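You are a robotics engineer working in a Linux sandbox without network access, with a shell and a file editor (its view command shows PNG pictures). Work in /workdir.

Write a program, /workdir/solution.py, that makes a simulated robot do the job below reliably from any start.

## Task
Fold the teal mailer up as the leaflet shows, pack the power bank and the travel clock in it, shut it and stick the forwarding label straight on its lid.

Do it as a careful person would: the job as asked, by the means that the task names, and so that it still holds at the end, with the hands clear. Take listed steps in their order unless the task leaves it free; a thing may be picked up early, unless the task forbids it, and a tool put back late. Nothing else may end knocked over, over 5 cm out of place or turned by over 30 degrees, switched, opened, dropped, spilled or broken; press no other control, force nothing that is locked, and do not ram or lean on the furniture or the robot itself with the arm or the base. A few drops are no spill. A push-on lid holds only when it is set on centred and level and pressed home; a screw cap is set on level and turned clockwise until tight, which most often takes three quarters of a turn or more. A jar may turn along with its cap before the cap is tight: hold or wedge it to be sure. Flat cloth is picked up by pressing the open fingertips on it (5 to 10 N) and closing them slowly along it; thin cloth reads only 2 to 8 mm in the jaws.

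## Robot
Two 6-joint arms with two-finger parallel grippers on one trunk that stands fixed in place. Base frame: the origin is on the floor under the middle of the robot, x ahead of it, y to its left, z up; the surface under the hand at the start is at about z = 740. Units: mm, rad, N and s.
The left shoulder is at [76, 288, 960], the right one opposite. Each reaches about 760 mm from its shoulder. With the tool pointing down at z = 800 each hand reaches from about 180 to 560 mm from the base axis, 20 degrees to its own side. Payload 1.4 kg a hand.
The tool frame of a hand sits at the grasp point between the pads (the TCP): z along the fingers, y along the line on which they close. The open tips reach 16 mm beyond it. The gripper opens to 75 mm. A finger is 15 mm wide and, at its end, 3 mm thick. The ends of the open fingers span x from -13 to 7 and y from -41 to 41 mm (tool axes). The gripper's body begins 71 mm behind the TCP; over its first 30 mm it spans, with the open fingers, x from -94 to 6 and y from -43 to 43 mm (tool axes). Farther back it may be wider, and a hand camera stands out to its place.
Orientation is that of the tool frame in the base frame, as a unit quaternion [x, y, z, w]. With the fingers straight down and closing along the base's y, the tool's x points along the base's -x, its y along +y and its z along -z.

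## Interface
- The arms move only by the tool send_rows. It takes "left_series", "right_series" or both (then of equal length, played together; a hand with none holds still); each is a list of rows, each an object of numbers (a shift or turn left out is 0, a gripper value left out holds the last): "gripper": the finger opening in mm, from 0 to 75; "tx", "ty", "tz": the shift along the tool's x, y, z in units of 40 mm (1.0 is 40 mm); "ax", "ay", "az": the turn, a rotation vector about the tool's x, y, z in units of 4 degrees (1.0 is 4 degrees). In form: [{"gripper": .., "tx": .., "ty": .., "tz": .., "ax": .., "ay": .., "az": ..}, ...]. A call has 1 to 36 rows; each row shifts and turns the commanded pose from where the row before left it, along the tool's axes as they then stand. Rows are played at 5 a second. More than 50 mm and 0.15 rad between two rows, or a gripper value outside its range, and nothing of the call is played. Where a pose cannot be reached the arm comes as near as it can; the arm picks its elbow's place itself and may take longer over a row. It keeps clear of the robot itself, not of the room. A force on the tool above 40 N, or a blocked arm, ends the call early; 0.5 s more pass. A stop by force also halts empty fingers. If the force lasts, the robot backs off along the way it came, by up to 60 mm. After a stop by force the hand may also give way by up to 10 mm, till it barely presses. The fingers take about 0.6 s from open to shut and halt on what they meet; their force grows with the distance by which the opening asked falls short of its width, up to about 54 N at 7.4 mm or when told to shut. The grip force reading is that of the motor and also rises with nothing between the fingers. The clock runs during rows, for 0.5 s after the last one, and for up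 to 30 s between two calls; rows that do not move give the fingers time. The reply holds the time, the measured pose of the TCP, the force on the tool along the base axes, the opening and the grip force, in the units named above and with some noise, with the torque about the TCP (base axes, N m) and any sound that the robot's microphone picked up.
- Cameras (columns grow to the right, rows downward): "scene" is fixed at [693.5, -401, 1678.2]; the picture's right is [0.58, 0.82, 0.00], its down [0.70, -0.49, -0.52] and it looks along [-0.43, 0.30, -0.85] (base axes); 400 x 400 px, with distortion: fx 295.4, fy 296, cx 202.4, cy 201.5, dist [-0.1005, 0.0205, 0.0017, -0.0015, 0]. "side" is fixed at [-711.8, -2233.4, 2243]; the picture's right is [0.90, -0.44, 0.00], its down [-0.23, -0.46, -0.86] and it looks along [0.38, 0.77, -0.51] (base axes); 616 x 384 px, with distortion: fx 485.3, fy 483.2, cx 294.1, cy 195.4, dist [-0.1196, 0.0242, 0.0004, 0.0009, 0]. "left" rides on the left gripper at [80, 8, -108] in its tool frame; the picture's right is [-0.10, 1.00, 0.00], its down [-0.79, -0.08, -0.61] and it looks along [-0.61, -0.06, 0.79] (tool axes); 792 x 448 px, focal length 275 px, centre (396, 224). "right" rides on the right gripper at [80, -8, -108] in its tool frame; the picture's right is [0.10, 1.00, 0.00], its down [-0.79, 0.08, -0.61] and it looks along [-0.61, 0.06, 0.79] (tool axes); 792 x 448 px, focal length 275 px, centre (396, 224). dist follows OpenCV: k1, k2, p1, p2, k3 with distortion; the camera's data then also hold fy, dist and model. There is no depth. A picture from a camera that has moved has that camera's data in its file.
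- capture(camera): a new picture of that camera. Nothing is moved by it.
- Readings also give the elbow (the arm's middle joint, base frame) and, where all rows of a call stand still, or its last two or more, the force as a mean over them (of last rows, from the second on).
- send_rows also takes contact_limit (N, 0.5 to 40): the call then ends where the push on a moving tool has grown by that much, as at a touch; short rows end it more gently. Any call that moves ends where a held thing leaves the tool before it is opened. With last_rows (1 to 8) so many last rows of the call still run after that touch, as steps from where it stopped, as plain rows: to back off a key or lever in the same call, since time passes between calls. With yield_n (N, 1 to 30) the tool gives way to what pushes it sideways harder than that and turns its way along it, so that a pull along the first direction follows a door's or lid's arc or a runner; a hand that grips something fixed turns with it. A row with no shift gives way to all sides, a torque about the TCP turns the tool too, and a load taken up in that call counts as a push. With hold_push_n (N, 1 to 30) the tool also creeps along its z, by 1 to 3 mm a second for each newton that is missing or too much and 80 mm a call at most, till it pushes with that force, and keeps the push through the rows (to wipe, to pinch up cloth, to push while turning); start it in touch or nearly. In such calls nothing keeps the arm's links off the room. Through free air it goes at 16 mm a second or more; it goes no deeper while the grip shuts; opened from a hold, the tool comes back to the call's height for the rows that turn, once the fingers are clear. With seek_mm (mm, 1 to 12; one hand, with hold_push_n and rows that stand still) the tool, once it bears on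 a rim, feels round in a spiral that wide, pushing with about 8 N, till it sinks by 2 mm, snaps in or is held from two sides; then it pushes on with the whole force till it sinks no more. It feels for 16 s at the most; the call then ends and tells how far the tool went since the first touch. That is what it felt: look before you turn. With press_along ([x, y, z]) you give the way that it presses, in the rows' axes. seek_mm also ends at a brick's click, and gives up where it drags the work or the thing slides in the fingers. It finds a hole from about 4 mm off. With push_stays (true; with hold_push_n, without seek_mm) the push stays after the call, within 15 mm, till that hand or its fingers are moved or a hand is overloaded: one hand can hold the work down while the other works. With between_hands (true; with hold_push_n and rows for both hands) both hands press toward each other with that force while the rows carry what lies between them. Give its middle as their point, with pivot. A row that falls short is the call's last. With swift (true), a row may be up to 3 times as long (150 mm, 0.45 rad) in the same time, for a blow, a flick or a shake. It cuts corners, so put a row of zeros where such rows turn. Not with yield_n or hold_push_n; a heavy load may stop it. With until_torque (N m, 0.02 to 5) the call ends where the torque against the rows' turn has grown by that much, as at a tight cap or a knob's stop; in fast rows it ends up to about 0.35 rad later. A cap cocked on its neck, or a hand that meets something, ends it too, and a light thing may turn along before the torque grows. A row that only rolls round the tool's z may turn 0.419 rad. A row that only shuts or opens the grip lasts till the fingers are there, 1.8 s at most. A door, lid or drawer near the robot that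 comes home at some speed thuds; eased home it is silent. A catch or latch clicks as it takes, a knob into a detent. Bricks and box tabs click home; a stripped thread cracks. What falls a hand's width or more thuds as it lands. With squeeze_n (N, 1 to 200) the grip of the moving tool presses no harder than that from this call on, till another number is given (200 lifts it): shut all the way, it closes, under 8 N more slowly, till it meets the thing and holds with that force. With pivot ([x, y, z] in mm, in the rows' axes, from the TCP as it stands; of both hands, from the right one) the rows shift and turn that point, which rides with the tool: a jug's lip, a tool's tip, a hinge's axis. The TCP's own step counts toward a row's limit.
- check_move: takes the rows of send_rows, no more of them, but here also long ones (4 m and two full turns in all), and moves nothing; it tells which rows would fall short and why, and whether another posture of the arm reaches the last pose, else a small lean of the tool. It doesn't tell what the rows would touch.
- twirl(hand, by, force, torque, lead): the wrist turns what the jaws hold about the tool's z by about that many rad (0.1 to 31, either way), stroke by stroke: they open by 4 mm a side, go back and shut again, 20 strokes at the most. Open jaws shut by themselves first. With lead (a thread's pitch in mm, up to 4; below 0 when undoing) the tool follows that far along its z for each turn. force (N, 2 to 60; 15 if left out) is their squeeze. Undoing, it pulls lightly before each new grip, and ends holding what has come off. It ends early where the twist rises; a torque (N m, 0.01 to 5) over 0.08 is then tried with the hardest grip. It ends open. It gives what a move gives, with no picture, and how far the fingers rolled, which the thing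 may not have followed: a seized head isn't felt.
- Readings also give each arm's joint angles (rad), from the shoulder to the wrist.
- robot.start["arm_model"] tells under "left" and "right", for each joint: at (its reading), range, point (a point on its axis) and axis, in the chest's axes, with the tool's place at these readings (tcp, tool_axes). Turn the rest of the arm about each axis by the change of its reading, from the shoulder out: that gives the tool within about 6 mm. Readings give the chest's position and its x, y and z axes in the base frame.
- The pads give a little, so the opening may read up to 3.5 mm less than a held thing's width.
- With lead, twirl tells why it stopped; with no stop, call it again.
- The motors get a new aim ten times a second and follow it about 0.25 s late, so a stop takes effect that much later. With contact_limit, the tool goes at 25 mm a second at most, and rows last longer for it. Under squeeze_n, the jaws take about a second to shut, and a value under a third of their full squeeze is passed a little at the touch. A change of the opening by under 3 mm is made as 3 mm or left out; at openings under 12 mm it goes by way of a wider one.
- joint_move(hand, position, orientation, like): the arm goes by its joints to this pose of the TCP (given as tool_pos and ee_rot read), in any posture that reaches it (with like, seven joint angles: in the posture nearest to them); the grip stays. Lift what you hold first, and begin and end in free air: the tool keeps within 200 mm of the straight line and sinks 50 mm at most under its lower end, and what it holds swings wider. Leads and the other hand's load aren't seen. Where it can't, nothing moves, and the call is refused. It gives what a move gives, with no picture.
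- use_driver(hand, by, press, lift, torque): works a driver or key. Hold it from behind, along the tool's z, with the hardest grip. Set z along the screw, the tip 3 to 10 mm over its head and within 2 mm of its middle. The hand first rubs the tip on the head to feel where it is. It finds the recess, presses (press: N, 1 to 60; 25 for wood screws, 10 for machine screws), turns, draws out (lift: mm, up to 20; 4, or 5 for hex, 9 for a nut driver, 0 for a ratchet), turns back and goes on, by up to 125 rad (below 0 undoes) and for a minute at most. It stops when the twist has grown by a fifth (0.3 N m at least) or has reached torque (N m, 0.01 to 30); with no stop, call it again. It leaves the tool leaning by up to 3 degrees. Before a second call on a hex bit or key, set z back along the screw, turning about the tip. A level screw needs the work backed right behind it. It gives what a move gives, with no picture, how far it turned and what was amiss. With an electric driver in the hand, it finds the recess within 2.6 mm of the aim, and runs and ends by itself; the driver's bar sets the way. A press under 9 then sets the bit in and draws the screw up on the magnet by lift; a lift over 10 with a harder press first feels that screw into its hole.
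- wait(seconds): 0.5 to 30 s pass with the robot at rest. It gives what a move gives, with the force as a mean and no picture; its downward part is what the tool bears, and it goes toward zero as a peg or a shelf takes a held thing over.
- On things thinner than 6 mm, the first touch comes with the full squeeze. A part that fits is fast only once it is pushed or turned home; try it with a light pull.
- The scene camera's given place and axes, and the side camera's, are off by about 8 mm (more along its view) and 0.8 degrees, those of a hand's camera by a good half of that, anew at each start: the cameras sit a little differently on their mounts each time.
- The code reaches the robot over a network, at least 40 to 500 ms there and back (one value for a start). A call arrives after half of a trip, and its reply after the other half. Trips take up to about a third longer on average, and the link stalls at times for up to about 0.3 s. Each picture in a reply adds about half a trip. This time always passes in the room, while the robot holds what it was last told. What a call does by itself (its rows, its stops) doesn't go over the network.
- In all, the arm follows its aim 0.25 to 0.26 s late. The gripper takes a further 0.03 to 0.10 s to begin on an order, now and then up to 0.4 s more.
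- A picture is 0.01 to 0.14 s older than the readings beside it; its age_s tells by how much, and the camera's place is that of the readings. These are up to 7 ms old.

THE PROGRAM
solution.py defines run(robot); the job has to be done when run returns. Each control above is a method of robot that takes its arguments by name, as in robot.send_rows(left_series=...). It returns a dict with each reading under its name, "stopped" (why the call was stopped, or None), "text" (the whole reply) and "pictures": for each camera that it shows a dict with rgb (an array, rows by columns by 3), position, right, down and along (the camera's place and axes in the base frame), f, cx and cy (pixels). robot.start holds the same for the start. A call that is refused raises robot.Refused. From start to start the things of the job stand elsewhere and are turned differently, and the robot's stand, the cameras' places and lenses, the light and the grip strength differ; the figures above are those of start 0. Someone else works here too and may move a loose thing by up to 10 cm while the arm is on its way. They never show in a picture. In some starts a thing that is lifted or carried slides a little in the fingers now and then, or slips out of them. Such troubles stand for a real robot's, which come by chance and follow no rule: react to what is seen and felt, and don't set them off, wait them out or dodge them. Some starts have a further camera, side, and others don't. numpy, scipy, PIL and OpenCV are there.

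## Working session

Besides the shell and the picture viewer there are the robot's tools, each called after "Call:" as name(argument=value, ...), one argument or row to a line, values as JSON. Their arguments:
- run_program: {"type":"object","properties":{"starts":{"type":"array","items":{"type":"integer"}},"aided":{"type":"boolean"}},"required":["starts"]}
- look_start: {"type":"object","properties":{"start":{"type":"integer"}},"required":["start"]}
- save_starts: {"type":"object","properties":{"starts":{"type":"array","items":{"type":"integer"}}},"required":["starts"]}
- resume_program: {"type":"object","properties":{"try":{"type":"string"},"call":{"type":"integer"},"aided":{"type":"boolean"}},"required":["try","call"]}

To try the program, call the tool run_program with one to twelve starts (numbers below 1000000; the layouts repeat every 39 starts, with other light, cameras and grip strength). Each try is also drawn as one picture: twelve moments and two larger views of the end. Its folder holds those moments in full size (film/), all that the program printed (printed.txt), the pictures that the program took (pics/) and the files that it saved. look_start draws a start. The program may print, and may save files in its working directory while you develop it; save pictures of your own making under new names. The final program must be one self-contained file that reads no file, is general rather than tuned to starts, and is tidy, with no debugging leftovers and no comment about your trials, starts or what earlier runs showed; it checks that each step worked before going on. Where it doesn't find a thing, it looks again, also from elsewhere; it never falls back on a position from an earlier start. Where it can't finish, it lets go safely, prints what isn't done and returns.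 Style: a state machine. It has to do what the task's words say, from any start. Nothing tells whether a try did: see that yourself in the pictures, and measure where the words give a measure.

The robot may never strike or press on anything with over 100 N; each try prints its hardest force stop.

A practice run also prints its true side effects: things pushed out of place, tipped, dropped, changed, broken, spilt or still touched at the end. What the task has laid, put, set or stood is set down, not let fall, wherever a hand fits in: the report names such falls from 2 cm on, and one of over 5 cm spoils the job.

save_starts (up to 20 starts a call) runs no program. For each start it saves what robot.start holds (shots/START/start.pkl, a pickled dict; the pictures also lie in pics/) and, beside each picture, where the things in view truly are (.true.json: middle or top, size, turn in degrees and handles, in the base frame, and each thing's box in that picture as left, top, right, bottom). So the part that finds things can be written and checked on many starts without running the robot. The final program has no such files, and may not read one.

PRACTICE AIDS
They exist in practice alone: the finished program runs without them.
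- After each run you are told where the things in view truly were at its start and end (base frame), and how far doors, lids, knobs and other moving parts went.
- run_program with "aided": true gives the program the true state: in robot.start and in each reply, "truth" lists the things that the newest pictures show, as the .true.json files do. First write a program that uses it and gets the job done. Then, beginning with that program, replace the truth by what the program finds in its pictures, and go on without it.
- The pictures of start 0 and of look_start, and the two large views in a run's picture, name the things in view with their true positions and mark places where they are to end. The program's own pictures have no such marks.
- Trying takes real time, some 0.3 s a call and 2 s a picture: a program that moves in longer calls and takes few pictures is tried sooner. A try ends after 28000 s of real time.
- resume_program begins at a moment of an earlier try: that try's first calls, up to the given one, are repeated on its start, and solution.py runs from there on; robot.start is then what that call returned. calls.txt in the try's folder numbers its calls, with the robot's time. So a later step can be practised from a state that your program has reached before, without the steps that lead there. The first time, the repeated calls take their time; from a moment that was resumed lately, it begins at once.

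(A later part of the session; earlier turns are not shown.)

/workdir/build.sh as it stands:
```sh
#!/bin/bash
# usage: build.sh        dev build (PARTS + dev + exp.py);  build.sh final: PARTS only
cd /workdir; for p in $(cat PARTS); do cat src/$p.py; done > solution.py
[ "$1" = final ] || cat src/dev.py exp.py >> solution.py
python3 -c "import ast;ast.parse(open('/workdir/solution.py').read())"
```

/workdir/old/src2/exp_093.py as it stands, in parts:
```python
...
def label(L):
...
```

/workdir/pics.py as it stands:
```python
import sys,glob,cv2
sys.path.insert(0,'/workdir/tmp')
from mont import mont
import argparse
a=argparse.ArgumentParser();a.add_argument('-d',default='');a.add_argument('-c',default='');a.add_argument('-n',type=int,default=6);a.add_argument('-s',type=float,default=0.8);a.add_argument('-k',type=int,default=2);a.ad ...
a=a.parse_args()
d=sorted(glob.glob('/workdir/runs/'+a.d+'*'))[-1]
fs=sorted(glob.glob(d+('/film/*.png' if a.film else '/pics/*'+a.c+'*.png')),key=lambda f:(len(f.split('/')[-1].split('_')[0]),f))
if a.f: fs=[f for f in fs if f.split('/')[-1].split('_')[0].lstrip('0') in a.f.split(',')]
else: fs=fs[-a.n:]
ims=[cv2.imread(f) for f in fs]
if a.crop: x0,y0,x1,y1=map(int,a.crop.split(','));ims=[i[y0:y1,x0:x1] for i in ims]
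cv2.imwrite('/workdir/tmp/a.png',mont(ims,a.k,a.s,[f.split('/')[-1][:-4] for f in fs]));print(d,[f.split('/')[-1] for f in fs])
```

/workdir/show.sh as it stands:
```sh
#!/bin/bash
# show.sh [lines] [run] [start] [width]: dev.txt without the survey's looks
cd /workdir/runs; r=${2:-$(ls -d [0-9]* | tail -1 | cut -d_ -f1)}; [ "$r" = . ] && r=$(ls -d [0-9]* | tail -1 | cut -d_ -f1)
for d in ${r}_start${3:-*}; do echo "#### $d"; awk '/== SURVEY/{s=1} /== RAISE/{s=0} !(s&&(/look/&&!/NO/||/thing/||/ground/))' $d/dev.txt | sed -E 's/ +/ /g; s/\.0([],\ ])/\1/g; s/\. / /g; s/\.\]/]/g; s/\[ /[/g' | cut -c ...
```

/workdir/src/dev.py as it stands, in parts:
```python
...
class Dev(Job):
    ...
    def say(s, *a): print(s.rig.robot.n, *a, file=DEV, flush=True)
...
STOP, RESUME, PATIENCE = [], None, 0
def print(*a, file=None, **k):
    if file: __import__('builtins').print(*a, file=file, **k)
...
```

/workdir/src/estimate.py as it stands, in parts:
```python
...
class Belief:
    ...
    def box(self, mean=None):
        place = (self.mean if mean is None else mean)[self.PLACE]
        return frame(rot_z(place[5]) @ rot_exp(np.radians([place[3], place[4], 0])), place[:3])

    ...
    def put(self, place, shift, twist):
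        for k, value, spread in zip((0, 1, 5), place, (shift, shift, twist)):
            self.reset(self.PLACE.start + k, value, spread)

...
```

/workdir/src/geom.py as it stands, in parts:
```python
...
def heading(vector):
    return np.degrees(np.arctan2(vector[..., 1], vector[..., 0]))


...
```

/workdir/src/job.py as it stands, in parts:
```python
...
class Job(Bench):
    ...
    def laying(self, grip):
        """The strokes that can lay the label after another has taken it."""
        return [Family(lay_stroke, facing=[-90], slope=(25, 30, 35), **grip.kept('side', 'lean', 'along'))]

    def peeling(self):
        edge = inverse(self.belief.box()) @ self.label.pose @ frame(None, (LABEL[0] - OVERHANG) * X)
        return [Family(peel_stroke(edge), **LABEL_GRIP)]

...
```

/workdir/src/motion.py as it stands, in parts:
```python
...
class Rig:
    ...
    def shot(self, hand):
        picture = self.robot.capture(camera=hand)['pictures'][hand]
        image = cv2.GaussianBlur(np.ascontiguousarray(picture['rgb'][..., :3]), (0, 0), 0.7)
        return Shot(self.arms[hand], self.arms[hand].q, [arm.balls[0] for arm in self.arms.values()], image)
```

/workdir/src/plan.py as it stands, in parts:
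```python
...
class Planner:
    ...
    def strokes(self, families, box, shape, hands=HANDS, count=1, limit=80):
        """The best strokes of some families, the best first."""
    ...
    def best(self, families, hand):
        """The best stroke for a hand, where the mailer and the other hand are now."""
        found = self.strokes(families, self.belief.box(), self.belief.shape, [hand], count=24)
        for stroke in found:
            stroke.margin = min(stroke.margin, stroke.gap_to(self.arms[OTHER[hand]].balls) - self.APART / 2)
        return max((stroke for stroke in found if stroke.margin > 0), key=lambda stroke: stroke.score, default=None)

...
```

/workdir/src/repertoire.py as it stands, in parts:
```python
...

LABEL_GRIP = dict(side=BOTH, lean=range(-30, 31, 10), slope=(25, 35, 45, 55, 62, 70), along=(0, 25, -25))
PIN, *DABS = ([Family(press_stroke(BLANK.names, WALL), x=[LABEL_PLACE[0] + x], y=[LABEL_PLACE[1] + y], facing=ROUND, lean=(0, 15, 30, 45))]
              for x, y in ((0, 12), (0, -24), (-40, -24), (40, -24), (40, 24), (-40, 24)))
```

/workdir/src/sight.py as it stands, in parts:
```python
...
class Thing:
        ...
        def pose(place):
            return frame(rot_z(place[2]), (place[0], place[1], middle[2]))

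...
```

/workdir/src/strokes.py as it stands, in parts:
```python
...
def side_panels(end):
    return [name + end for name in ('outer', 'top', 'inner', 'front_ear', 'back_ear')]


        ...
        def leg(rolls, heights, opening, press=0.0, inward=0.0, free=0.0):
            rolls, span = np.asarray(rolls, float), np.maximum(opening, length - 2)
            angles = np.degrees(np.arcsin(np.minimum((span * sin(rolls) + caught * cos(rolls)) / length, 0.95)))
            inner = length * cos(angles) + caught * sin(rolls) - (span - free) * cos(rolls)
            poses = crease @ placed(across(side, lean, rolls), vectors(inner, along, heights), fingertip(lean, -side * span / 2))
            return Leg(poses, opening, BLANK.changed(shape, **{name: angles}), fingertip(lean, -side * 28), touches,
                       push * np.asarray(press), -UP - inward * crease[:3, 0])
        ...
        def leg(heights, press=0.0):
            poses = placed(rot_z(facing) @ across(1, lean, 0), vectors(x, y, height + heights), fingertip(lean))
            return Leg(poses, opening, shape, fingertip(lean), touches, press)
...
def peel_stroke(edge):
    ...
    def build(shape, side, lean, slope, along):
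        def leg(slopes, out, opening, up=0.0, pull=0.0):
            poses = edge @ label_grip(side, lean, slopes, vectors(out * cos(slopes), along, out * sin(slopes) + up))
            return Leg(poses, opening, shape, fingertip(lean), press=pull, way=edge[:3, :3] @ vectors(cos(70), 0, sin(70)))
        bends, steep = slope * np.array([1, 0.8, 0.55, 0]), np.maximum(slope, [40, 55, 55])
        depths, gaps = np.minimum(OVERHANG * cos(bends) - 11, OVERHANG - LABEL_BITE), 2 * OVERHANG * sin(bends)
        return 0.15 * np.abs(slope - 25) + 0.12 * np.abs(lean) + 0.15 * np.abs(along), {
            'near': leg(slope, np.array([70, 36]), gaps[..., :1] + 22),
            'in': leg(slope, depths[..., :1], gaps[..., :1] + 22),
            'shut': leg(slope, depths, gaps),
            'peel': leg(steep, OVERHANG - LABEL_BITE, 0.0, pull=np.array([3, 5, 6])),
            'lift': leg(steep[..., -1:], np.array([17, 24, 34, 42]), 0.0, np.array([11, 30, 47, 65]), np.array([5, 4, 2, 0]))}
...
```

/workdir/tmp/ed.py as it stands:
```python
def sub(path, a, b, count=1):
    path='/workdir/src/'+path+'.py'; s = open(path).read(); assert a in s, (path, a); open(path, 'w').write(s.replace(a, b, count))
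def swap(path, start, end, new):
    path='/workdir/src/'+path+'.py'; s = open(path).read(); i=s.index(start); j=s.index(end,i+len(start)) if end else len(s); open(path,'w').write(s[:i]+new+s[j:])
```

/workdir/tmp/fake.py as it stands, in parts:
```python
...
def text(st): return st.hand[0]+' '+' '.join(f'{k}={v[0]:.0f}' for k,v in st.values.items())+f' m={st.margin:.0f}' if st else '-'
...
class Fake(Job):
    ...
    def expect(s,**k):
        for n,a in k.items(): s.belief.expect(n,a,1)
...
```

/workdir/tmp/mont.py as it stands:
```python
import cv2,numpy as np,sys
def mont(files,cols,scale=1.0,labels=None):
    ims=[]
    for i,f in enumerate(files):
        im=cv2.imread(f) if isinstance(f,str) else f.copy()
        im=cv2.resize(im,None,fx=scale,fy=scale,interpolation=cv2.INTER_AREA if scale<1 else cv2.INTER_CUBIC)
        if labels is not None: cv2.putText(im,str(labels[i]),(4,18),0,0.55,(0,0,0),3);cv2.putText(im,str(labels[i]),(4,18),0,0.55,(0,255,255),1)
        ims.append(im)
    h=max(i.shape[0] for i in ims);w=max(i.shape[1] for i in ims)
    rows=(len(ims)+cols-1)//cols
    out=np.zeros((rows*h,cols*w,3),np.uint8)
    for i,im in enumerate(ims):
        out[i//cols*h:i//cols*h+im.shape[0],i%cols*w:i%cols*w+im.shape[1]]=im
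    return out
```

```bash
cd /workdir; cat src/dev.py; cat src/sight.py; cat tmp/l2.py; cat tmp/fake.py
```

```text
import pickle, time, sys, os, warnings, traceback
np.set_printoptions(precision=1, suppress=True, linewidth=200)
DEV = open('dev.txt', 'w')
G = globals()

class Log:
    def __init__(s, robot, n=0):
        s.robot = robot; s.start = robot.start; s.Refused = robot.Refused; s.n = n; s.truth = {}
        s.f = open('log.pkl', 'wb'); s.dump('start', {}, robot.start)
    def dump(s, name, kw, r):
        r = dict(r); r['pictures'] = {c: {k: v for k, v in p.items() if k != 'rgb'} for c, p in r.get('pictures', {}).items()}
        s.now = {t['name']: t for t in r.get('truth', [])}; s.truth.update(s.now); s.clock = r.get('clock', getattr(s, 'clock', 0))
        pickle.dump((s.n, name, kw, r, time.time()), s.f); s.f.flush()
        for l in r.get('text', '').split('\n'):
            if 'short' in l or 'stopped' in l or 'hear' in l or 'left the' in l: print('   !!', s.n, l[:150], file=DEV, flush=True)
    def __getattr__(s, name):
        def call(**kw):
            s.n += 1
            r = getattr(s.robot, name)(**kw); s.dump(name, kw, r); return r
        return call

SHORT = {'teal mailer ' + k: v for k, v in {'front wall': 'front', 'back wall': 'back', 'lid': 'lid', 'tuck flap': 'tuck', **{f'{a} {b}': c + d for a, d in (('left', 'L'), ('right', 'R')) for b, c in (('front ear', 'front_ear'), ('back ear', 'back_ear'), ('lid wing', 'wing'), ('outer wall', 'outer'), ('wall top', 'top'), ('inner wall', 'inner'))}}.items()}
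def mailer(now):
    m, t = now.get('teal mailer'), now.get('teal mailer inside top')
    return m or (t and dict(t, tilt=t.get('tilt', 0), centre=[round(v) for v in t['centre'] - rot_z(t['yaw']) @ (0, 4, 2)])) or {}
def brief(k): return k.replace('ront', '').replace('ack', '').replace('_ear', 'e').replace('uter', '').replace('nner', '').replace('top', 't').replace('ing', '')
def true_angles(log): return {SHORT[n]: t['now'] for n, t in log.now.items() if n in SHORT}
def registry():
    out = {}
    def walk(key, v):
        if isinstance(v, Family): out.setdefault(key, v)
        elif isinstance(v, Fold): walk(key + ('w',), v.works)
        elif isinstance(v, list): [walk(key + (i,), x) for i, x in enumerate(v)]
        elif isinstance(v, dict): [walk(key + (i,), x) for i, x in v.items()]
    for k, v in list(G.items()):
        if k.isupper() and k != 'G': walk((k,), v)
    return out
class Saver(pickle.Pickler):
    def persistent_id(s, o):
        if isinstance(o, Family): return next((('f', k) for k, v in registry().items() if v is o), ('none',))
        if isinstance(o, Log): return ('robot',)
        if isinstance(o, type) and G.get(o.__name__) is o: return ('g', o.__name__)
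class Loader(pickle.Unpickler):
    def persistent_load(s, p): return registry()[p[1]] if p[0] == 'f' else G[p[1]] if p[0] == 'g' else s.robot if p[0] == 'robot' else None
def text(st): return st.hand[0] + ' ' + ' '.join(f'{k}={v[0]:.0f}' for k, v in st.values.items()) + f' m={st.margin:.0f}' if st else '-'

class Dev(Job):
    SPY = False
    def say(s, *a): print(s.rig.robot.n, *a, file=DEV, flush=True)
    def save(s, name=None):
        log = s.rig.robot; d = {k: v for k, v in s.__dict__.items() if k != 'troubles' and not callable(v)}; s.rig.__dict__.pop('play', None)
        Saver(open(f'ck_{name or log.n}.pkl', 'wb')).dump((log.n, log.truth, d))
    @classmethod
    def load(cls, robot, path):
        log = Log(robot); L = Loader(open(path, 'rb')); L.robot = log; log.n, log.truth, d = L.load()
        s = cls.__new__(cls); s.__dict__.update(d); s.__dict__.setdefault('former', {}); s.troubles = Setback, robot.Refused; return s
    def step(s, state):
        s.state = state; s.save(); s.say('==', state.name, f'cpu {time.process_time():.0f} clock {s.rig.robot.clock:.0f}')
        if state.name in STOP or s.visits[State.RECOVER] >= PATIENCE and state is State.RECOVER: return State.DONE
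        def wrapped(f):
            def g():
                try: return f()
                except s.troubles as e:
                    s.say('XX', e, ' '.join(f'{x.name}:{x.lineno}' for x in traceback.extract_tb(e.__traceback__)[1:] if x.name not in ('g', 'call'))); s.spy('at trouble', force=True); raise
            return g
        name = state.name.lower(); setattr(s, name, wrapped(getattr(s, name)))
        try: return Job.step(s, state)
        finally: delattr(s, name)
    def status(s):
        log = s.rig.robot; m = mailer(log.now); t = true_angles(log); b = s.belief; out = f'{b.place}'
        if m: out += f" d{np.r_[b.place[:2] - m['centre'][:2], wrap(b.place[2] - m['yaw'])].round()}" + (f" TILT {m['tilt']}" if m['tilt'] > 2 else '') + (f" t{b.mean[b.PLACE][2:5] - (741.4, 0, 0)}" if np.abs(b.mean[b.PLACE][3:5]).max() > .9 else '')
        for k in BLANK.names:
            done = k[-1] in s.rolled and k[:4] != 'wing' and abs(t.get(k, 90) - 90) < 12 and abs(b.angle(k) - 90) < 12
            if (abs(b.angle(k)) > 5 or abs(t.get(k, 0)) > 5) and not done: out += f' {brief(k)}={b.angle(k):.0f}' + '?' * int(b.doubt(k) > 3) + (f'({t[k]:.0f})' if k in t and abs(t[k] - b.angle(k)) > 3 else '')
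        return out
    def spy(s, tag, hand=None, force=False):
        if (s.SPY or force) and 'truth' in s.rig.robot.start:
            log = s.rig.robot; log.capture(camera='scene'); m = mailer(log.now)
            s.say('  spy', tag, *([apply(inverse(s.belief.box()) @ s.arms[hand].tool, TIP_END), 'w', s.arms[hand].width, 'F', s.belief.box()[:3, :3].T @ s.arms[hand].force] if hand else []), m.get('centre'), m.get('yaw'), m.get('tilt'),
                  ' '.join(f'{brief(k)}={v:.0f}' for k, v in sorted(true_angles(log).items()) if abs(v) > 5.5 and not (k[-1] in s.rolled and k[:4] != 'wing')), s.true_label() if 'LABEL' in s.state.name else '')
    def learn(s, shots, *a, **k):
        f = s.belief.interpret; keep = []
        s.belief.interpret = lambda *a: keep.append(f(*a)) or keep[0]
        try: ok = Job.learn(s, shots, *a, **k)
        finally: del s.belief.interpret
        a = np.concatenate([e.agreement() for e in keep[0][2]])
        s.say('  look', shots[0].hand[0], len(a), f'{a.mean():.2f}' if len(a) else '', s.status() if ok else 'NO'); return ok
    def choose(s, families, hand):
        st = Job.choose(s, families, hand); s.say(' stroke', text(st)); return st
    def grasp(s, *a):
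        st = Job.grasp(s, *a); s.say(' grasp', text(st)); return st
    def take(s, hold):
        if not hold.same(s.hold): s.say(' take', text(hold))
        Job.take(s, hold)
    def carry(s, place, *a):
        b = s.belief.place; Job.carry(s, place, *a); s.say(' carry', b, place, s.belief.place)
    def drag(s, place):
        s.say(' drag', s.belief.place, place); Job.drag(s, place)
    def leg(s, stroke, name, *a, **k):
        Job.leg(s, stroke, name, *a, **k)
        if name not in ('near', 'leave'): s.spy(name, stroke.hand)
    def press(s, stroke, name, **k):
        Job.press(s, stroke, name, **k); s.spy(name, stroke.hand)
    def watch(s, hand):
        play = s.rig.play
        def spied(*a, **k):
            r = play(*a, **k); s.spy(str(k), hand); return r
        s.rig.play = spied
    def follow(s, stroke, name, *a, **k):
        o = Job.follow(s, stroke, name, *a, **k); s.spy(f'{name} o{s.belief.box()[:3, :3].T @ o}', stroke.hand); return o
    def spot(s, thing, shots):
        ok = Job.spot(s, thing, shots); T = s.rig.robot.truth.get(thing.name)
        if len(shots) == 1: s.say('  spot', thing.name, *([thing.pose[:2, 3], round(heading(thing.pose[:3, 0]))] if ok else ['NO']), *([T['centre'], T['yaw']] if T else []))
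        return ok
    def inside(s, item, shot):
        ok = Job.inside(s, item, shot); s.say('  inside', item.name, len(s.packed.get(item.name, [])), s.packed[item.name].mean(0) if ok else ''); return ok
    def see_label(s, pose):
        p = Job.see_label(s, pose); e = inverse(s.belief.box()) @ p
        s.say('  label', e[:3, 3], round(wrap(2 * heading(e[:3, 1])) / 2, 1), 'true', s.true_label()); return p
    def true_label(s):
        log = s.rig.robot; l, m = log.now.get('forwarding label'), mailer(log.now)
        return f"{apply(inverse(frame(rot_z(m['yaw']), m['centre'])), l['centre'])} {wrap(2 * (l['yaw'] - m['yaw'])) / 2}" if l and m else ''
    def chart(s, shots):
        Job.chart(s, shots); T = s.rig.robot.truth
        for t in s.items + [s.label]: s.say('  thing', t.name, *([] if t.pose is None else [t.pose[:2, 3], round(heading(t.pose[:3, 0]))]), *([T[t.name]['centre'], T[t.name]['yaw']] if t.name in T else []))
        s.say('  ground', np.polyval(s.planner.ground.near, [-400, 400]), np.polyval(s.planner.ground.right, [400, 650]))

STOP, RESUME, PATIENCE = [], None, 0
def print(*a, file=None, **k):
    if file: __import__('builtins').print(*a, file=file, **k)
def trial(job): job.run()
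def run(robot):
    try:
        job = Dev.load(robot, RESUME) if RESUME else Dev(Log(robot))
        trial(job); job.say('end', f'cpu {time.process_time():.0f} clock {job.rig.robot.clock:.0f}')
    except Exception: print(''.join(l for l in traceback.format_exc().splitlines(True) if not l.strip().startswith(('~', '^')))[-1200:], file=DEV, flush=True)


# ---------------------------------------------------------------- finding things

def cover(shots, shape, guesses):
    """The place (x, y, yaw) at which the mailer best covers the card in some pictures, sought from guesses."""
    outlines = [apply(panel, np.c_[outline, np.zeros(len(outline))])
                for panel, outline in zip(BLANK.frames(shape), BLANK.outlines)]
    corners, ends = np.concatenate(outlines), np.cumsum([len(outline) for outline in outlines])[:-1]
    evidence = []
    for shot in shots:
        colours = Colours(shot.image[::4, ::4])
        pixels = 4 * np.moveaxis(np.indices(colours.card.shape)[::-1], 0, -1)
        plain = ~colours.dark & ~shot.hidden(600 * shot.lens.rays(pixels))
        evidence.append(np.where(colours.card, 1.0, -1.0 * plain))

    def misfit(place):
        world, total = apply(box_at(place), corners), 0.0
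        for shot, signs in zip(shots, evidence):
            mask = np.zeros(signs.shape, np.uint8)
            for polygon in np.split(np.clip(4 * shot.pixels(world), -2e4, 2e4).astype(np.int32), ends):
                cv2.fillPoly(mask, [polygon], 1, shift=4)
            total -= signs[mask > 0].sum()
        return total
    simplex = np.r_[np.zeros((1, 3)), np.diag([30, 30, 12])]
    fits = [minimize(misfit, guess, method='Nelder-Mead', options=dict(initial_simplex=guess + simplex, maxfev=70))
            for guess in sorted(guesses, key=misfit)[:5]]
    return min(fits, key=lambda fit: fit.fun).x


class Thing:
    """A flat thing with rounded corners, known by its colour and size. Its pose is that of its underside."""
    WAYS = np.array(arc(0, 0, 1, 0, 345, 24))

    def __init__(self, name, size, colour, rounding):
        self.name, self.half, self.colour, self.pose = name, np.array(size) / 2, colour, None
        outline, bevel = np.sign(self.WAYS + 1e-9) * (self.half[:2] - rounding) + rounding * self.WAYS, rounding / 2
        self.rings = np.array([vectors(*(outline - inset * self.WAYS).T, z)
                               for inset, z in ((bevel, size[2]), (0, size[2] - bevel), (0, bevel))])

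    @property
    def block(self):
        return Block(self.pose @ frame(None, self.half * UP), self.half)

    def points_in(self, tool):
        """Points of its outline in a tool's frame."""
        return apply(inverse(tool) @ self.pose, self.rings[::2, ::2].reshape(-1, 3))

    def put(self, pose):
        """Give it a new pose, turned by half a turn if that is nearer to the last one."""
        self.pose = pose @ frame(rot_z(180 * (self.pose is not None and self.pose[:3, 0] @ pose[:3, 0] < 0)))

    def cells_inside(self, shot, box, shape):
        """The cells of the mailer's floor over which a picture shows its colour."""
        cells = np.array(list(itertools.product(range(-72, 73, 4), range(-48, 49, 4), [2 * self.half[2]])))
        seen = apply(inverse(shot.camera) @ box, cells)
        plain = BLANK.cast(BLANK.frames(shape), (inverse(box) @ shot.camera)[:3, 3], cells).min(0) > 1
        own = getattr(Colours(sample(shot.image, shot.lens.project(seen)[None])), self.colour)[0]
        return cells[plain & own & shot.lens.shows(seen) & ~shot.hidden(seen)]

    def find(self, shot, z, around):
        """Seek it at a height, with some kind of colour around it. Gives its doubt (mm) and pose for each match."""
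        colours, matches = Colours(shot.image), []
        own = getattr(colours, self.colour)
        near = cv2.dilate(own.astype(np.uint8), np.ones((15, 15))) > 0
        mask = cv2.morphologyEx((own | colours.white & near).astype(np.uint8), cv2.MORPH_CLOSE, np.ones((5, 5)))
        for contour in cv2.findContours(mask, cv2.RETR_EXTERNAL, cv2.CHAIN_APPROX_NONE)[0]:
            contour = contour[:, 0]
            middle, size, _ = cv2.minAreaRect(shot.on_level(contour, z + 2 * self.half[2])[:, :2].astype(np.float32))
            middle = np.array([*middle, z])
            if len(contour) < 40 or not 0.3 < np.prod(size) / np.prod(2 * self.half[:2]) < 3.5:
                continue
            extents = contour @ self.WAYS.T
            beyond = contour[extents.argmax(0)] + 4 * self.WAYS
            depth, steepness = apply(inverse(shot.camera), middle)[2], unit(shot.camera[:3, 3] - middle)[2]
            points = depth * shot.lens.rays(beyond)
            plain = shot.lens.shows(points, 1) & ~shot.hidden(points)
            columns, rows = beyond[plain].astype(int).T
            if steepness > 0.35 and plain.sum() >= 14 and getattr(colours, around)[rows, columns].mean() > 0.25:
                scale = depth / shot.lens.focal[0]
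                miss, pose = self.match(shot, middle, extents.max(0) + 0.5, plain, scale)
                if miss < 1.5 + 0.8 * scale:
                    matches.append(((miss + scale + 0.15 * (~plain).sum()) / steepness ** 2, pose))
        return matches

    def match(self, shot, middle, extents, plain, scale):
        """Fit its outline to a patch's extents. Its sides may or may not be part of the patch."""
        def pose(place):
            return frame(rot_z(place[2]), (place[0], place[1], middle[2]))

        def misses(place):
            reach = (shot.pixels(apply(pose(place), self.rings)) @ self.WAYS.T).max(1)
            top, whole = reach[:2].max(0), reach.max(0)
            return scale * (np.clip(extents, top, whole) - extents + 0.1 * (whole - extents))[plain]
        fit = min((least_squares(misses, (*middle[:2], yaw), loss='soft_l1', max_nfev=20) for yaw in (0, 60, 120)),
                  key=lambda fit: fit.cost)
        return np.sqrt(np.mean(fit.fun ** 2)), pose(fit.x)


class Ground:
    """Where the table is bare. Its near and right edges are open; whatever else bounds it is taken to be tall."""
    CELL, CORNER = 6.0, np.array([60.0, -780.0])

    def __init__(self, shots, panels, blocks):
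        cells = np.moveaxis(np.indices((150, 260)), 0, -1) * self.CELL + self.CORNER
        points = vectors(cells[..., 0], cells[..., 1], TABLE_Z)
        bare = np.zeros(cells.shape[:2], bool)
        for shot in shots:
            seen = apply(inverse(shot.camera), points)
            bare |= shot.lens.shows(seen) & Colours(sample(shot.image, shot.lens.project(seen))).table & ~shot.hidden(seen)
        labels = ndimage.label(ndimage.binary_opening(bare, iterations=2))[0]
        bare = (labels > 0) & (np.bincount(labels[30:110, 55:205].ravel(), minlength=labels.max() + 1)[labels] > 100)
        covered = (BLANK.gaps(panels, points.reshape(-1, 3)).min(0) < 15).reshape(bare.shape)
        for block in blocks:
            covered |= block.gaps(points) < 45
        self.near = self.edge(cells[:, 58:202], bare[:, 58:202], covered[:, 58:202])
        self.right = self.edge(*(np.swapaxes(part[55:105], 0, 1) for part in (cells[..., ::-1], bare, covered)))
        free = ndimage.binary_closing(bare | covered, iterations=3) | (self.support(points) < 40) & (points[..., 1] < 500)
        self.room = self.CELL * ndimage.distance_transform_edt(ndimage.binary_fill_holes(free))

    @staticmethod
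    def edge(cells, bare, covered):
        """Slope and intercept of the line at which the bare cells begin, from the columns in which nothing covers it."""
        first, columns = bare.argmax(0), np.arange(bare.shape[1])
        plain = bare.any(0) & ~covered[np.maximum(first - 3, 0), columns]
        if plain.sum() < 8:
            raise Setback('the edges of the table were not found')
        slope, intercept = siegelslopes(*cells[first, columns][plain].T)
        return slope, intercept

    def gaps(self, points):
        cell = np.clip(np.round((points[..., :2] - self.CORNER) / self.CELL), 0, np.subtract(self.room.shape, 1)).astype(int)
        return self.room[cell[..., 0], cell[..., 1]] - self.CELL

    def support(self, points):
        """How far points are from the table's open edges."""
        x, y = points[..., 0], points[..., 1]
        return np.minimum(x - np.polyval(self.near, y), y - np.polyval(self.right, x))
from fake import *
SH=dict(front=89.5,back=89.5,lid=90,tuck=90,wingL=90,wingR=90)
for e in 'LR': SH.update(zip(side_panels(e),(89.5,82,97.5,89.5,89.5)))
def show(j,place):
    j.belief.put(place,1,1); P=j.planner
    grips=P.strokes([j.peeling()],j.belief.box(),j.belief.shape,['left'],count=40,limit=300)
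    for g in grips:
        l=P.best(j.laying(g).works,'left')
        if l: return text(g)+' | '+text(l)
    return f'NONE {len(grips)} '+(text(grips[0]) if grips else '')
for n in [int(a) for a in sys.argv[1:]] or range(39):
    j=Fake(n,False); j.expect(**SH)
    for i in j.items: j.planner.blocks.pop(i.name)
    print(n,j.label.pose[:2,3].round(),round(heading(j.label.pose[:3,0])),show(j,(420,-30,-130)).replace('side=','').replace('lean=','L').replace('slope=','S').replace('along=','A').replace('facing=','F'),flush=True)
from g1 import *
import time, traceback
class FLens(Lens):
    def __init__(s,p):
        Lens.__init__(s,p); s.k=list(p.get('dist',[0]*5))
    def project(s,P):
        f=P[...,:2]/np.maximum(P[...,2:],1); r=np.minimum((f**2).sum(-1,keepdims=True),1.5)
        return f*(1+s.k[0]*r+s.k[1]*r*r)*s.focal+s.centre
class FShot:
    def __init__(s,p):
        s.lens=FLens(p); s.camera=frame(np.array([p['right'],p['down'],p['along']]).T,p['position']); s.image=np.ascontiguousarray(p['rgb'][...,:3])
    def hidden(s,P): return np.zeros(P.shape[:-1],bool)
def ground(job,st):
    g=Ground([FShot(p) for p in st['pictures'].values()],job.belief.box()@BLANK.frames(job.belief.shape),job.planner.blocks.values())
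    free=g.room>0
    free[:int((470-60)/6),:int((500+780)/6)]=True
    g.room=6*ndimage.distance_transform_edt(ndimage.binary_fill_holes(free)); g.right=(0,min(np.polyval(g.right,450),-520)); g.near=(0,min(np.polyval(g.near,0),310)); return g
class FRig(Rig):
    heard=property(lambda s:'click click',lambda s,v:None)
    calls=rows=shots=0
    def play(s,moves,rest=0,**o):
        s.calls+=1
        for h,(c,op) in moves.items():
            a=s.arms[h]; st=a.even(c,op); s.rows+=len(st)+rest; a.q=a.q_command=st[-1][0]; a.width=a.opening=st[-1][1]
        return True
    def pause(s,t): pass
    def shot(s,h): s.shots+=1; return Shot(s.arms[h],s.arms[h].q,[a.balls[0] for a in s.arms.values()])
Arm.commands=lambda s,path,forces=None,point=None: np.array(path).reshape(-1,6)
class Robot:
    class Refused(Exception): pass
def text(st): return st.hand[0]+' '+' '.join(f'{k}={v[0]:.0f}' for k,v in st.values.items())+f' m={st.margin:.0f}' if st else '-'
RESULT=dict(front_earL=24)
class Fake(Job):
    def __init__(s,n,verbose):
        r=Robot(); r.start=st=pickle.load(open(f'/workdir/shots/{n}/start.pkl','rb')); Job.__init__(s,r); s.rig.__class__=FRig; s.verbose=verbose; s.notes=[]; s.n=n
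        s.T=T=truths(n); m=T['teal mailer']; s.belief.put((*m['centre'][:2],m['yaw']),1,1)
        for i in s.items:
            t=T[i.name]; i.pose=frame(rot_z(t['yaw']),(*t['centre'][:2],TABLE_Z)); s.planner.blocks[i.name]=i.block
        l,f=T['forwarding label'],T.get('label feeder')
        away=np.subtract(l['centre'],f['centre']) if f else rot_z(l['yaw']-90)[:,0]
        yaw=max((l['yaw']+k for k in (90,270)),key=lambda a:rot_z(a)[:2,0]@away[:2])
        s.label.pose=frame(rot_z(yaw),(*l['centre'][:2],FEEDER_TOP)); s.planner.blocks['feeder']=Block(s.label.pose@frame(None,(-49,0,-38)),(60,60,38))
        s.planner.ground=ground(s,st); s.state=State.RAISE_EAR; s.least={}
        for h in HANDS: s.rig.move(h,frame(DOWN,s.HOME*(1,SIDE[h],1)),WIDE)
    def say(s,*a):
        if s.verbose: print(*a)
    def step(s,state):
        s.say('==',state.name,f'{time.process_time():.0f}s',s.rig.calls); s.pending=state; s.visits[state]+=1
        if state.name==os.environ.get('STOP'): return State.DONE
        if s.visits[state]>14: raise Setback('loop')
        return getattr(s,state.name.lower())()
    def notice(s,*a): pass
    def inspect(s,*a): return True
    def shut_on(s,*a): pass
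    def check_load(s): pass
    def spot(s,t,shots): s.planner.blocks.setdefault(t.name,t.block) if t is not s.label else 0; return True
    def inside(s,item,shot):
        x=-SLOT if not s.packed else SLOT; s.packed[item.name]=np.array([(x+d,0,17) for d in range(-20,20)]); return True
    def label_error(s):
        s.gaze('right',apply(s.belief.box(),LABEL_PLACE)); return np.eye(4)
    def expect(s,**k):
        for n,a in k.items(): s.belief.expect(n,a,1)
    def choose(s,f,h):
        st=Job.choose(s,f,h); s.say('  stroke',text(st)); s.least[s.pending.name]=min(s.least.get(s.pending.name,99),st.margin); return st
    def take(s,hold):
        if not hold.same(s.hold): s.say('  take',text(hold)); s.notes.append('t')
        Job.take(s,hold)
    def carry(s,p,*a): b=s.belief.place; s.notes.append('s'); Job.carry(s,p,*a); s.say('  carry',b,p,s.belief.place)
    def drag(s,p): b=s.belief.place; s.notes.append('d'); Job.drag(s,p); s.say('  drag',b,p,s.belief.place)
    def set_aside(s):
        i=s.loads['right'].thing; Job.set_aside(s); s.say('  parked',i.name,i.pose[:2,3]); s.notes.append('P')
    def grasp(s,*a):
        st=Job.grasp(s,*a); s.say('  grasp',a[0].name,text(st)); return st
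def one(n,verbose=False):
    t=time.process_time(); j=Fake(n,verbose); err=''
    try: j.run()
    except Exception as e: err=f'{j.pending.name}: {e} '+' '.join(f'{x.name}' for x in traceback.extract_tb(e.__traceback__)[3:])
    print(n,f'{time.process_time()-t:.0f}s calls {j.rig.calls}+{j.rig.shots} rows {j.rig.rows}',dict(Counter(j.notes)),{k:round(float(v),1) for k,v in j.least.items() if v<4},err,flush=True); return j
if __name__=='__main__':
    a=sys.argv[1:]; v='-v' in a
    for n in [int(x) for x in a if x!='-v'] or range(39): j=one(n,v)
```

```bash
cd /workdir; python3 - <<'E'
import sys; sys.path.insert(0,'tmp')
from ed import *
sub('src/repertoire.py',"along=(0, 25, -25))\nPIN","along=(42, -42))\nPIN")
sub('src/strokes.py',"0.12 * np.abs(lean) + 0.15 * np.abs(along), {\n            'near': leg(slope, np.array([70, 36])","0.12 * np.abs(lean), {\n            'near': leg(slope, np.array([70, 36])")
E
cat > tmp/l2.py <<'E'
from fake import *
SH=dict(front=89.5,back=89.5,lid=90,tuck=90,wingL=90,wingR=90)
for e in 'LR': SH.update(zip(side_panels(e),(89.5,82,97.5,89.5,89.5)))
def show(j,place):
    j.belief.put(place,1,1); P=j.planner
    grips=P.strokes(j.peeling(),j.belief.box(),j.belief.shape,['left'],count=40,limit=300)
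    for g in grips:
        l=P.best(j.laying(g),'left')
        if l: return text(g)+' | '+text(l)
    return f'NONE {len(grips)} '+(text(grips[0]) if grips else '')
if __name__=='__main__':
  for n in [int(a) for a in sys.argv[1:]] or range(39):
    j=Fake(n,False); j.expect(**SH)
    for i in j.items: j.planner.blocks.pop(i.name)
    print(n,j.label.pose[:2,3].round(),round(heading(j.label.pose[:3,0])),show(j,(420,-30,-130)).replace('side=','').replace('lean=','L').replace('slope=','S').replace('along=','A').replace('facing=','F'),flush=True)
E
./build.sh final; cat tmp/g1.py | head -20; cd tmp; time python3 l2.py
```

```text
from lib import *
def truths(s):
    T={}
    for cam in ('scene','side','left','right'):
        f=f'/workdir/shots/{s}/pics/000_{cam}.true.json'
        if os.path.exists(f):
            for t in json.load(open(f))['things']: T.setdefault(t['name'],t)
    return T
if __name__=='__main__':
  xs,ys=np.arange(900,50,-4.),np.arange(750,-750,-4.)
  G=vectors(xs[:,None],ys[None],740)
  out=[]
  for s in range(39):
    st=pickle.load(open(f'../shots/{s}/start.pkl','rb'))
    im=np.zeros(G.shape[:2]+(3,),np.uint8);free=np.zeros(G.shape[:2],bool)
    for cam in ('left','right','scene'):
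        v=View(st['pictures'][cam]);P=apply(inverse(v.stated),G);px=v.project(P);ok=v.inside(px)&(P[...,2]>20)
        c=sample(v.rgb,px);w=(sample(v.wood,px)>.19)&(sample(v.teal,px)>-.22)&(c.max(-1)>45)|(sample(v.teal,px)>.25)
        put=ok&(w|~free);im[put]=c[put];free|=ok&w
    for x in (200,400,600): cv2.line(im,(0,(900-x)//4),(375,(900-x)//4),(255,0,255),1)
0 [371. 370.] 151 l 1 L0 S55 A0 m=25 | l F-90 S25 1 L0 A0 m=15
1 [413. 431.] -174 l -1 L0 S62 A0 m=17 | l F-90 S25 -1 L0 A0 m=19
2 [518. 338.] -146 l -1 L0 S25 A0 m=22 | l F-90 S25 -1 L0 A0 m=19
3 [588. 305.] -156 l -1 L0 S25 A0 m=23 | l F-90 S25 -1 L0 A0 m=19
4 [298. 472.] 161 l 1 L30 S70 A0 m=20 | l F-90 S25 1 L30 A0 m=15
5 [374. 431.] 165 l 1 L0 S70 A0 m=21 | l F-90 S25 1 L0 A0 m=15
6 [415. 307.] -142 l -1 L0 S25 A0 m=19 | l F-90 S25 -1 L0 A0 m=19
7 [430. 365.] 164 l 1 L0 S35 A0 m=17 | l F-90 S25 1 L0 A0 m=15
8 [404. 456.] -159 l 1 L10 S45 A0 m=14 | l F-90 S25 1 L10 A0 m=16
9 [551. 298.] -174 l 1 L0 S25 A0 m=18 | l F-90 S25 1 L0 A0 m=15
10 [349. 339.] 145 l 1 L0 S70 A0 m=21 | l F-90 S25 1 L0 A0 m=15
11 [273. 384.] 176 l 1 L0 S70 A0 m=14 | l F-90 S25 1 L0 A0 m=15
12 [399. 234.] -145 l -1 L0 S25 A0 m=17 | l F-90 S25 -1 L0 A0 m=19
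13 [335. 374.] -152 l -1 L-30 S25 A0 m=14 | l F-90 S35 -1 L-30 A0 m=16
14 [433. 411.] 158 l 1 L0 S55 A0 m=20 | l F-90 S25 1 L0 A0 m=15
15 [330. 414.] -158 l 1 L0 S62 A0 m=20 | l F-90 S25 1 L0 A0 m=15
16 [543. 396.] 175 l -1 L0 S25 A0 m=15 | l F-90 S25 -1 L0 A0 m=19
17 [368. 493.] 147 l 1 L10 S70 A0 m=15 | l F-90 S25 1 L10 A0 m=16
18 [293. 383.] 150 l 1 L20 S70 A25 m=15 | l F-90 S30 1 L20 A25 m=15
19 [551. 350.] 161 l 1 L0 S25 A0 m=22 | l F-90 S25 1 L0 A0 m=15
20 [613. 314.] 155 l 1 L0 S25 A0 m=22 | l F-90 S25 1 L0 A0 m=15
21 [271. 440.] -158 l 1 L0 S70 A0 m=18 | l F-90 S25 1 L0 A0 m=15
22 [445. 377.] 176 l 1 L-10 S25 A0 m=16 | l F-90 S25 1 L-10 A0 m=17
23 [397. 482.] 172 l 1 L30 S70 A0 m=19 | l F-90 S25 1 L30 A0 m=15
24 [595. 299.] 174 l 1 L0 S25 A0 m=20 | l F-90 S25 1 L0 A0 m=15
25 [511. 358.] 177 l 1 L0 S25 A0 m=17 | l F-90 S25 1 L0 A0 m=15
26 [394. 299.] 178 l 1 L0 S55 A0 m=20 | l F-90 S25 1 L0 A0 m=15
27 [633. 386.] -175 l 1 L0 S25 A0 m=20 | l F-90 S25 1 L0 A0 m=15
28 [481. 314.] -170 l -1 L-10 S25 A0 m=14 | l F-90 S30 -1 L-10 A0 m=28
29 [510. 161.] 169 l -1 L0 S25 A0 m=18 | l F-90 S25 -1 L0 A0 m=19
30 [448. 387.] 167 l 1 L10 S55 A0 m=20 | l F-90 S25 1 L10 A0 m=16
31 [521. 319.] -174 l -1 L0 S25 A0 m=14 | l F-90 S25 -1 L0 A0 m=19
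32 [524. 448.] 158 l 1 L0 S45 A0 m=17 | l F-90 S25 1 L0 A0 m=15
33 [484. 396.] -179 l 1 L0 S25 A0 m=14 | l F-90 S25 1 L0 A0 m=15
34 [557. 295.] 143 l 1 L0 S25 A0 m=22 | l F-90 S25 1 L0 A0 m=15
35 [494. 319.] -153 l -1 L0 S25 A0 m=21 | l F-90 S25 -1 L0 A0 m=19
36 [403. 357.] -162 l -1 L0 S45 A0 m=14 | l F-90 S25 -1 L0 A0 m=19
37 [504. 278.] 166 l 1 L0 S25 A0 m=15 | l F-90 S25 1 L0 A0 m=15
38 [617. 310.] -152 l -1 L0 S25 A0 m=22 | l F-90 S25 -1 L0 A0 m=19Traceback (most recent call last):
  File "<stdin>", line 3, in <module>
  File "/workdir/tmp/ed.py", line 2, in sub
    path='/workdir/src/'+path+'.py'; s = open(path).read(); assert a in s, (path, a); open(path, 'w').write(s.replace(a, b, count))
                                         ~~~~^^^^^^
FileNotFoundError: [Errno 2] No such file or directory: '/workdir/src/src/repertoire.py.py'

real	0m43.571s
user	0m42.840s
sys	0m0.832s
```

```bash
cd /workdir; python3 - <<'E'
import sys; sys.path.insert(0,'tmp')
from ed import *
sub('repertoire',"along=(0, 25, -25))\nPIN","along=(42, -42))\nPIN")
sub('strokes',"0.12 * np.abs(lean) + 0.15 * np.abs(along), {\n            'near': leg(slope, np.array([70, 36])","0.12 * np.abs(lean), {\n            'near': leg(slope, np.array([70, 36])")
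E
./build.sh final; cd tmp; time python3 l2.py
```

```text
0 [371. 370.] 151 l 1 L10 S45 A42 m=16 | l F-90 S35 1 L10 A42 m=19
1 [413. 431.] -174 l 1 L0 S45 A42 m=17 | l F-90 S30 1 L0 A42 m=18
2 [518. 338.] -146 l -1 L0 S25 A42 m=23 | l F-90 S30 -1 L0 A42 m=17
3 [588. 305.] -156 l -1 L0 S25 A42 m=22 | l F-90 S30 -1 L0 A42 m=17
4 [298. 472.] 161 l 1 L20 S70 A42 m=19 | l F-90 S35 1 L20 A42 m=13
5 [374. 431.] 165 l 1 L0 S70 A42 m=21 | l F-90 S30 1 L0 A42 m=17
6 [415. 307.] -142 l -1 L0 S25 A42 m=19 | l F-90 S30 -1 L0 A42 m=17
7 [430. 365.] 164 l 1 L-10 S25 A42 m=18 | l F-90 S25 1 L-10 A42 m=14
8 [404. 456.] -159 l 1 L0 S45 A42 m=14 | l F-90 S30 1 L0 A42 m=17
9 [551. 298.] -174 l 1 L0 S25 A42 m=19 | l F-90 S30 1 L0 A42 m=17
10 [349. 339.] 145 l 1 L0 S62 A42 m=26 | l F-90 S30 1 L0 A42 m=17
11 [273. 384.] 176 l 1 L0 S70 A42 m=16 | l F-90 S30 1 L0 A42 m=17
12 [399. 234.] -145 l -1 L0 S25 A42 m=17 | l F-90 S30 -1 L0 A42 m=17
13 [335. 374.] -152 l -1 L-20 S25 A42 m=16 | l F-90 S35 -1 L-20 A42 m=16
14 [433. 411.] 158 l 1 L10 S45 A42 m=17 | l F-90 S35 1 L10 A42 m=19
15 [330. 414.] -158 l -1 L-30 S25 A42 m=14 | l F-90 S35 -1 L-30 A42 m=4
16 [543. 396.] 175 l 1 L0 S25 A42 m=20 | l F-90 S30 1 L0 A42 m=17
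17 [368. 493.] 147 l 1 L0 S70 A42 m=15 | l F-90 S30 1 L0 A42 m=17
18 [293. 383.] 150 l 1 L10 S70 A42 m=20 | l F-90 S35 1 L10 A42 m=19
19 [551. 350.] 161 l 1 L0 S25 A42 m=21 | l F-90 S30 1 L0 A42 m=17
20 [613. 314.] 155 l 1 L0 S25 A42 m=22 | l F-90 S30 1 L0 A42 m=17
21 [271. 440.] -158 l 1 L0 S70 A42 m=18 | l F-90 S30 1 L0 A42 m=17
22 [445. 377.] 176 l 1 L0 S25 A-42 m=17 | l F-90 S25 1 L0 A-42 m=16
23 [397. 482.] 172 l 1 L20 S62 A42 m=23 | l F-90 S35 1 L20 A42 m=13
24 [595. 299.] 174 l 1 L0 S25 A42 m=20 | l F-90 S30 1 L0 A42 m=17
25 [511. 358.] 177 l 1 L0 S25 A-42 m=21 | l F-90 S25 1 L0 A-42 m=16
26 [394. 299.] 178 l -1 L-30 S25 A42 m=15 | l F-90 S35 -1 L-30 A42 m=4
27 [633. 386.] -175 l 1 L0 S25 A42 m=19 | l F-90 S30 1 L0 A42 m=17
28 [481. 314.] -170 l -1 L0 S25 A42 m=14 | l F-90 S30 -1 L0 A42 m=17
29 [510. 161.] 169 l 1 L0 S25 A42 m=14 | l F-90 S30 1 L0 A42 m=17
30 [448. 387.] 167 l 1 L10 S45 A42 m=21 | l F-90 S35 1 L10 A42 m=19
31 [521. 319.] -174 l -1 L0 S25 A42 m=18 | l F-90 S30 -1 L0 A42 m=17
32 [524. 448.] 158 l 1 L0 S45 A42 m=24 | l F-90 S30 1 L0 A42 m=17
33 [484. 396.] -179 l 1 L0 S25 A-42 m=20 | l F-90 S25 1 L0 A-42 m=16
34 [557. 295.] 143 l 1 L0 S25 A42 m=22 | l F-90 S30 1 L0 A42 m=17
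35 [494. 319.] -153 l -1 L0 S25 A42 m=22 | l F-90 S30 -1 L0 A42 m=17
36 [403. 357.] -162 l -1 L-20 S25 A42 m=18 | l F-90 S35 -1 L-20 A42 m=15
37 [504. 278.] 166 l 1 L0 S25 A-42 m=20 | l F-90 S25 1 L0 A-42 m=16
38 [617. 310.] -152 l -1 L0 S25 A42 m=19 | l F-90 S30 -1 L0 A42 m=17
real	0m40.828s
user	0m39.390s
sys	0m1.622s
```

```bash
cd /workdir; cat > exp.py <<'E'
STOP=[]; Dev.SPY=True; PATIENCE=0
RESUME='/workdir/runs/108_start6/ck_705.pkl'
LABEL_GRIP.update(slope=[70])
_leg = Dev.leg
def leg(s, stroke, name, *a, **k):
    _leg(s, stroke, name, *a, **k)
    if name in ('peel', 'lift', 'down', 'out'):
        s.rig.shot('left'); T = s.rig.robot.now; s.say('   ', name, *[(T[k]['centre'], T[k]['yaw']) for k in ('forwarding label', 'label feeder') if k in T])
Dev.leg = leg
E
./build.sh
```

```text
(no output)
```

Call:
resume_program(
  try="108_start6",
  call=705,
  aided=true,
)

```text
start 6: the program ran to its end; ended at 1331 s after 39 calls; force stops 0; side effects: parcel label is still touched; picture: runs/113_start6/film.png
truly, at the start (base frame, mm): teal mailer middle [368.0, -40.0, 741.0], turned -69.0 degrees; power bank middle [574.0, -422.0, 748.0], turned 136.0 degrees; teal mailer inside top [372.0, -38.0, 743.0], turned -69.0 degrees; travel clock middle [410.0, -395.0, 749.0], turned -167.0 degrees; forwarding label middle [415.0, 307.0, 815.0], turned -52.0 degrees; teal mailer left front ear middle [248.0, 31.0, 741.0], turned to -0.0 degrees (shut 90.0, open 0.0); teal mailer left outer wall middle [325.0, 72.0, 741.0], turned to -0.0 degrees (shut 90.0, open 0.0); teal mailer left wall top middle [312.0, 105.0, 741.0], turned to -0.0 degrees (shut 90.0, open 0.0); teal mailer left inner wall middle [300.0, 137.0, 741.0],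 turned to 0.0 degrees (shut 90.0, open 0.0); teal mailer front wall middle [287.0, -71.0, 741.0], turned to 0.0 degrees (shut 90.0, open 0.0); teal mailer left back ear middle [409.0, 94.0, 741.0], turned to 0.0 degrees (shut 90.0, open 0.0); teal mailer back wall middle [451.0, -8.0, 741.0], turned to -0.0 degrees (shut 90.0, open 0.0); teal mailer left lid wing middle [495.0, 117.0, 741.0], turned to 0.0 degrees (shut 90.0, open 0.0); teal mailer right front ear middle [328.0, -174.0, 741.0], turned to -0.0 degrees (shut 90.0, open 0.0); teal mailer right outer wall middle [412.0, -151.0, 741.0], turned to -0.0 degrees (shut 90.0, open 0.0); teal mailer lid middle [531.0, 24.0, 741.0], turned to 0.0 degrees (shut 90.0, open 0.0)
truly, at the end (base frame, mm): forwarding label middle [443.0, -10.0, 831.0], turned -128.0 degrees; teal mailer right wall top middle [387.0, -62.0, 805.0], turned to 81.9 degrees (shut 90.0, open 0.0); teal mailer lid middle [441.0, 3.0, 802.0], turned to 91.3 degrees (shut 90.0, open 0.0); teal mailer right lid wing middle [393.0, -57.0, 779.0], turned to 90.5 degrees (shut 90.0, open 0.0); teal mailer right inner wall middle [389.0, -60.0, 774.0], turned to 97.4 degrees (shut 90.0, open 0.0); teal mailer right outer wall middle [385.0, -65.0, 773.0], turned to 89.6 degrees (shut 90.0, open 0.0); teal mailer tuck flap middle [399.0, 38.0, 772.0], turned to 88.3 degrees (shut 90.0, open 0.0); teal mailer front wall middle [397.0, 39.0, 773.0], turned to 89.3 degrees (shut 90.0, open 0.0); teal mailer back wall middle [484.0, -32.0, 773.0], turned to 91.1 degrees (shut 90.0, open 0.0); teal mailer left wall top middle [495.0, 69.0, 805.0], turned to 87.1 degrees (shut 90.0, open 0.0); teal mailer left lid wing middle [489.0, 61.0, 779.0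], turned to 94.3 degrees (shut 90.0, open 0.0); teal mailer left inner wall middle [492.0, 66.0, 774.0], turned to 92.3 degrees (shut 90.0, open 0.0); teal mailer left outer wall middle [497.0, 72.0, 773.0], turned to 89.6 degrees (shut 90.0, open 0.0); leaflet middle [843.0, 71.0, 873.0], turned -75.0 degrees; label feeder middle [453.0, 336.0, 777.0], turned -53.0 degrees
truly, parts that move: teal mailer left front ear turns from 90 (shut) to 0 (open) degrees: -0 at the start, -0 to -0 on the way, -0 at the end; teal mailer left outer wall turns from 90 (shut) to 0 (open) degrees: -0 at the start, -0 to 89.6 on the way, 89.6 at the end; teal mailer left wall top turns from 90 (shut) to 0 (open) degrees: -0 at the start, -0 to 87.1 on the way, 87.1 at the end; teal mailer left inner wall turns from 90 (shut) to 0 (open) degrees: 0 at the start, 0 to 92.3 on the way, 92.3 at the end; teal mailer front wall turns from 90 (shut) to 0 (open) degrees: 0 at the start, 0 to 89.3 on the way, 89.3 at the end; teal mailer left back ear turns from 90 (shut) to 0 (open) degrees: 0 at the start, 0 to 0 on the way, 0 at the end; teal mailer back wall turns from 90 (shut) to 0 (open) degrees: -0 at the start, -0 to 91.1 on the way, 91.1 at the end; teal mailer left lid wing turns from 90 (shut) to 0 (open) degrees: 0 at the start, 0 to 94.3 on the way, 94.3 at the end
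```

```bash
cd /workdir; ./show.sh 60 . '*' 200; python3 pics.py -c left -n 6 -s .6 -k 2; ls runs/113_start6/pics
```

```text
#### 113_start6
705 == PEEL_LABEL cpu 1 clock 1270
708 spot forwarding label [405.4 304.5] -143 [415, 307, 815] -52.0
714 spy in [-187.4 -173.4 69.1] w 67 F [0.6 0.7 1.8] None None None b=91 f=89 lid=91 tuck=88 wR=90 
719 spy shut [-187.9 -173.4 70.6] w 45 F [1.5 -3 -0.3] None None None b=91 f=89 lid=91 tuck=88 wR=90 
721 spy shut [-186.5 -174.4 71.7] w 40 F [-0.4 1.1 -2.2] None None None b=91 f=89 lid=91 tuck=88 wR=90 
723 spy shut [-183.7 -175.9 74.6] w 30 F [-1.2 0.6 -2.8] None None None b=91 f=89 lid=91 tuck=88 wR=90 
725 spy shut [-184.9 -175.5 81.1] w 0 F [-0.5 0.3 -0.1] None None None b=91 f=89 lid=91 tuck=88 wR=90 
728 spy peel [-184.8 -175.1 80.9] w 0 F [0.2 1.2 0 ] None None None b=91 f=89 lid=91 tuck=88 wR=90 
729 peel ([415, 311, 826], -52.0) ([453, 336, 777], -52.0)
731 spy lift [-176 -179.9 173.1] w 0 F [-0.7 0.4 -3.8] [441, 3, 741] -129 0 b=91 f=89 lid=91 tuck=88 wR=90 [-202.5 -215.5 150 ] 79.0
732 lift ([401, 296, 891], -50.0) ([453, 336, 777], -53.0)
732 == LAY_LABEL cpu 2 clock 1309
732 stroke l facing=-90 slope=25 side=-1 lean=0 along=42 m=15
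739 look r 192 0.93 [431.3 5.6 -130.2] f=90 b=89 lid=87(91) tuck=90? wR=89? wL=92?
741 look r 207 0.95 [430.2 5.7 -130.2] f=90 b=89 lid=85(91) tuck=90? wR=89? wL=92?
743 look r 165 0.85 [429.9 4.9 -129.8] f=90 b=89 lid=88 tuck=90? wR=89? wL=92?
743 XX the label is not to be seen over the lid lay_label:2721 see_label:2910 see_label:2704
744 spy at trouble None None None b=91 f=89 lid=91 tuck=88 wL=94 wR=90 
744 == RECOVER cpu 4 clock 1330
744 end cpu 4 clock 1330
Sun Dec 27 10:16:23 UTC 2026
/workdir/runs/113_start6 ['773_left.png', '794_left.png', '797_left.png']
770_right.json
770_right.png
773_left.json
773_left.png
779_scene.json
779_scene.png
784_scene.json
784_scene.png
786_scene.json
786_scene.png
788_scene.json
788_scene.png
790_scene.json
790_scene.png
793_scene.json
793_scene.png
794_left.json
794_left.png
796_scene.json
796_scene.png
797_left.json
797_left.png
804_right.json
804_right.png
806_right.json
806_right.png
808_right.json
808_right.png
809_scene.json
809_scene.png
```

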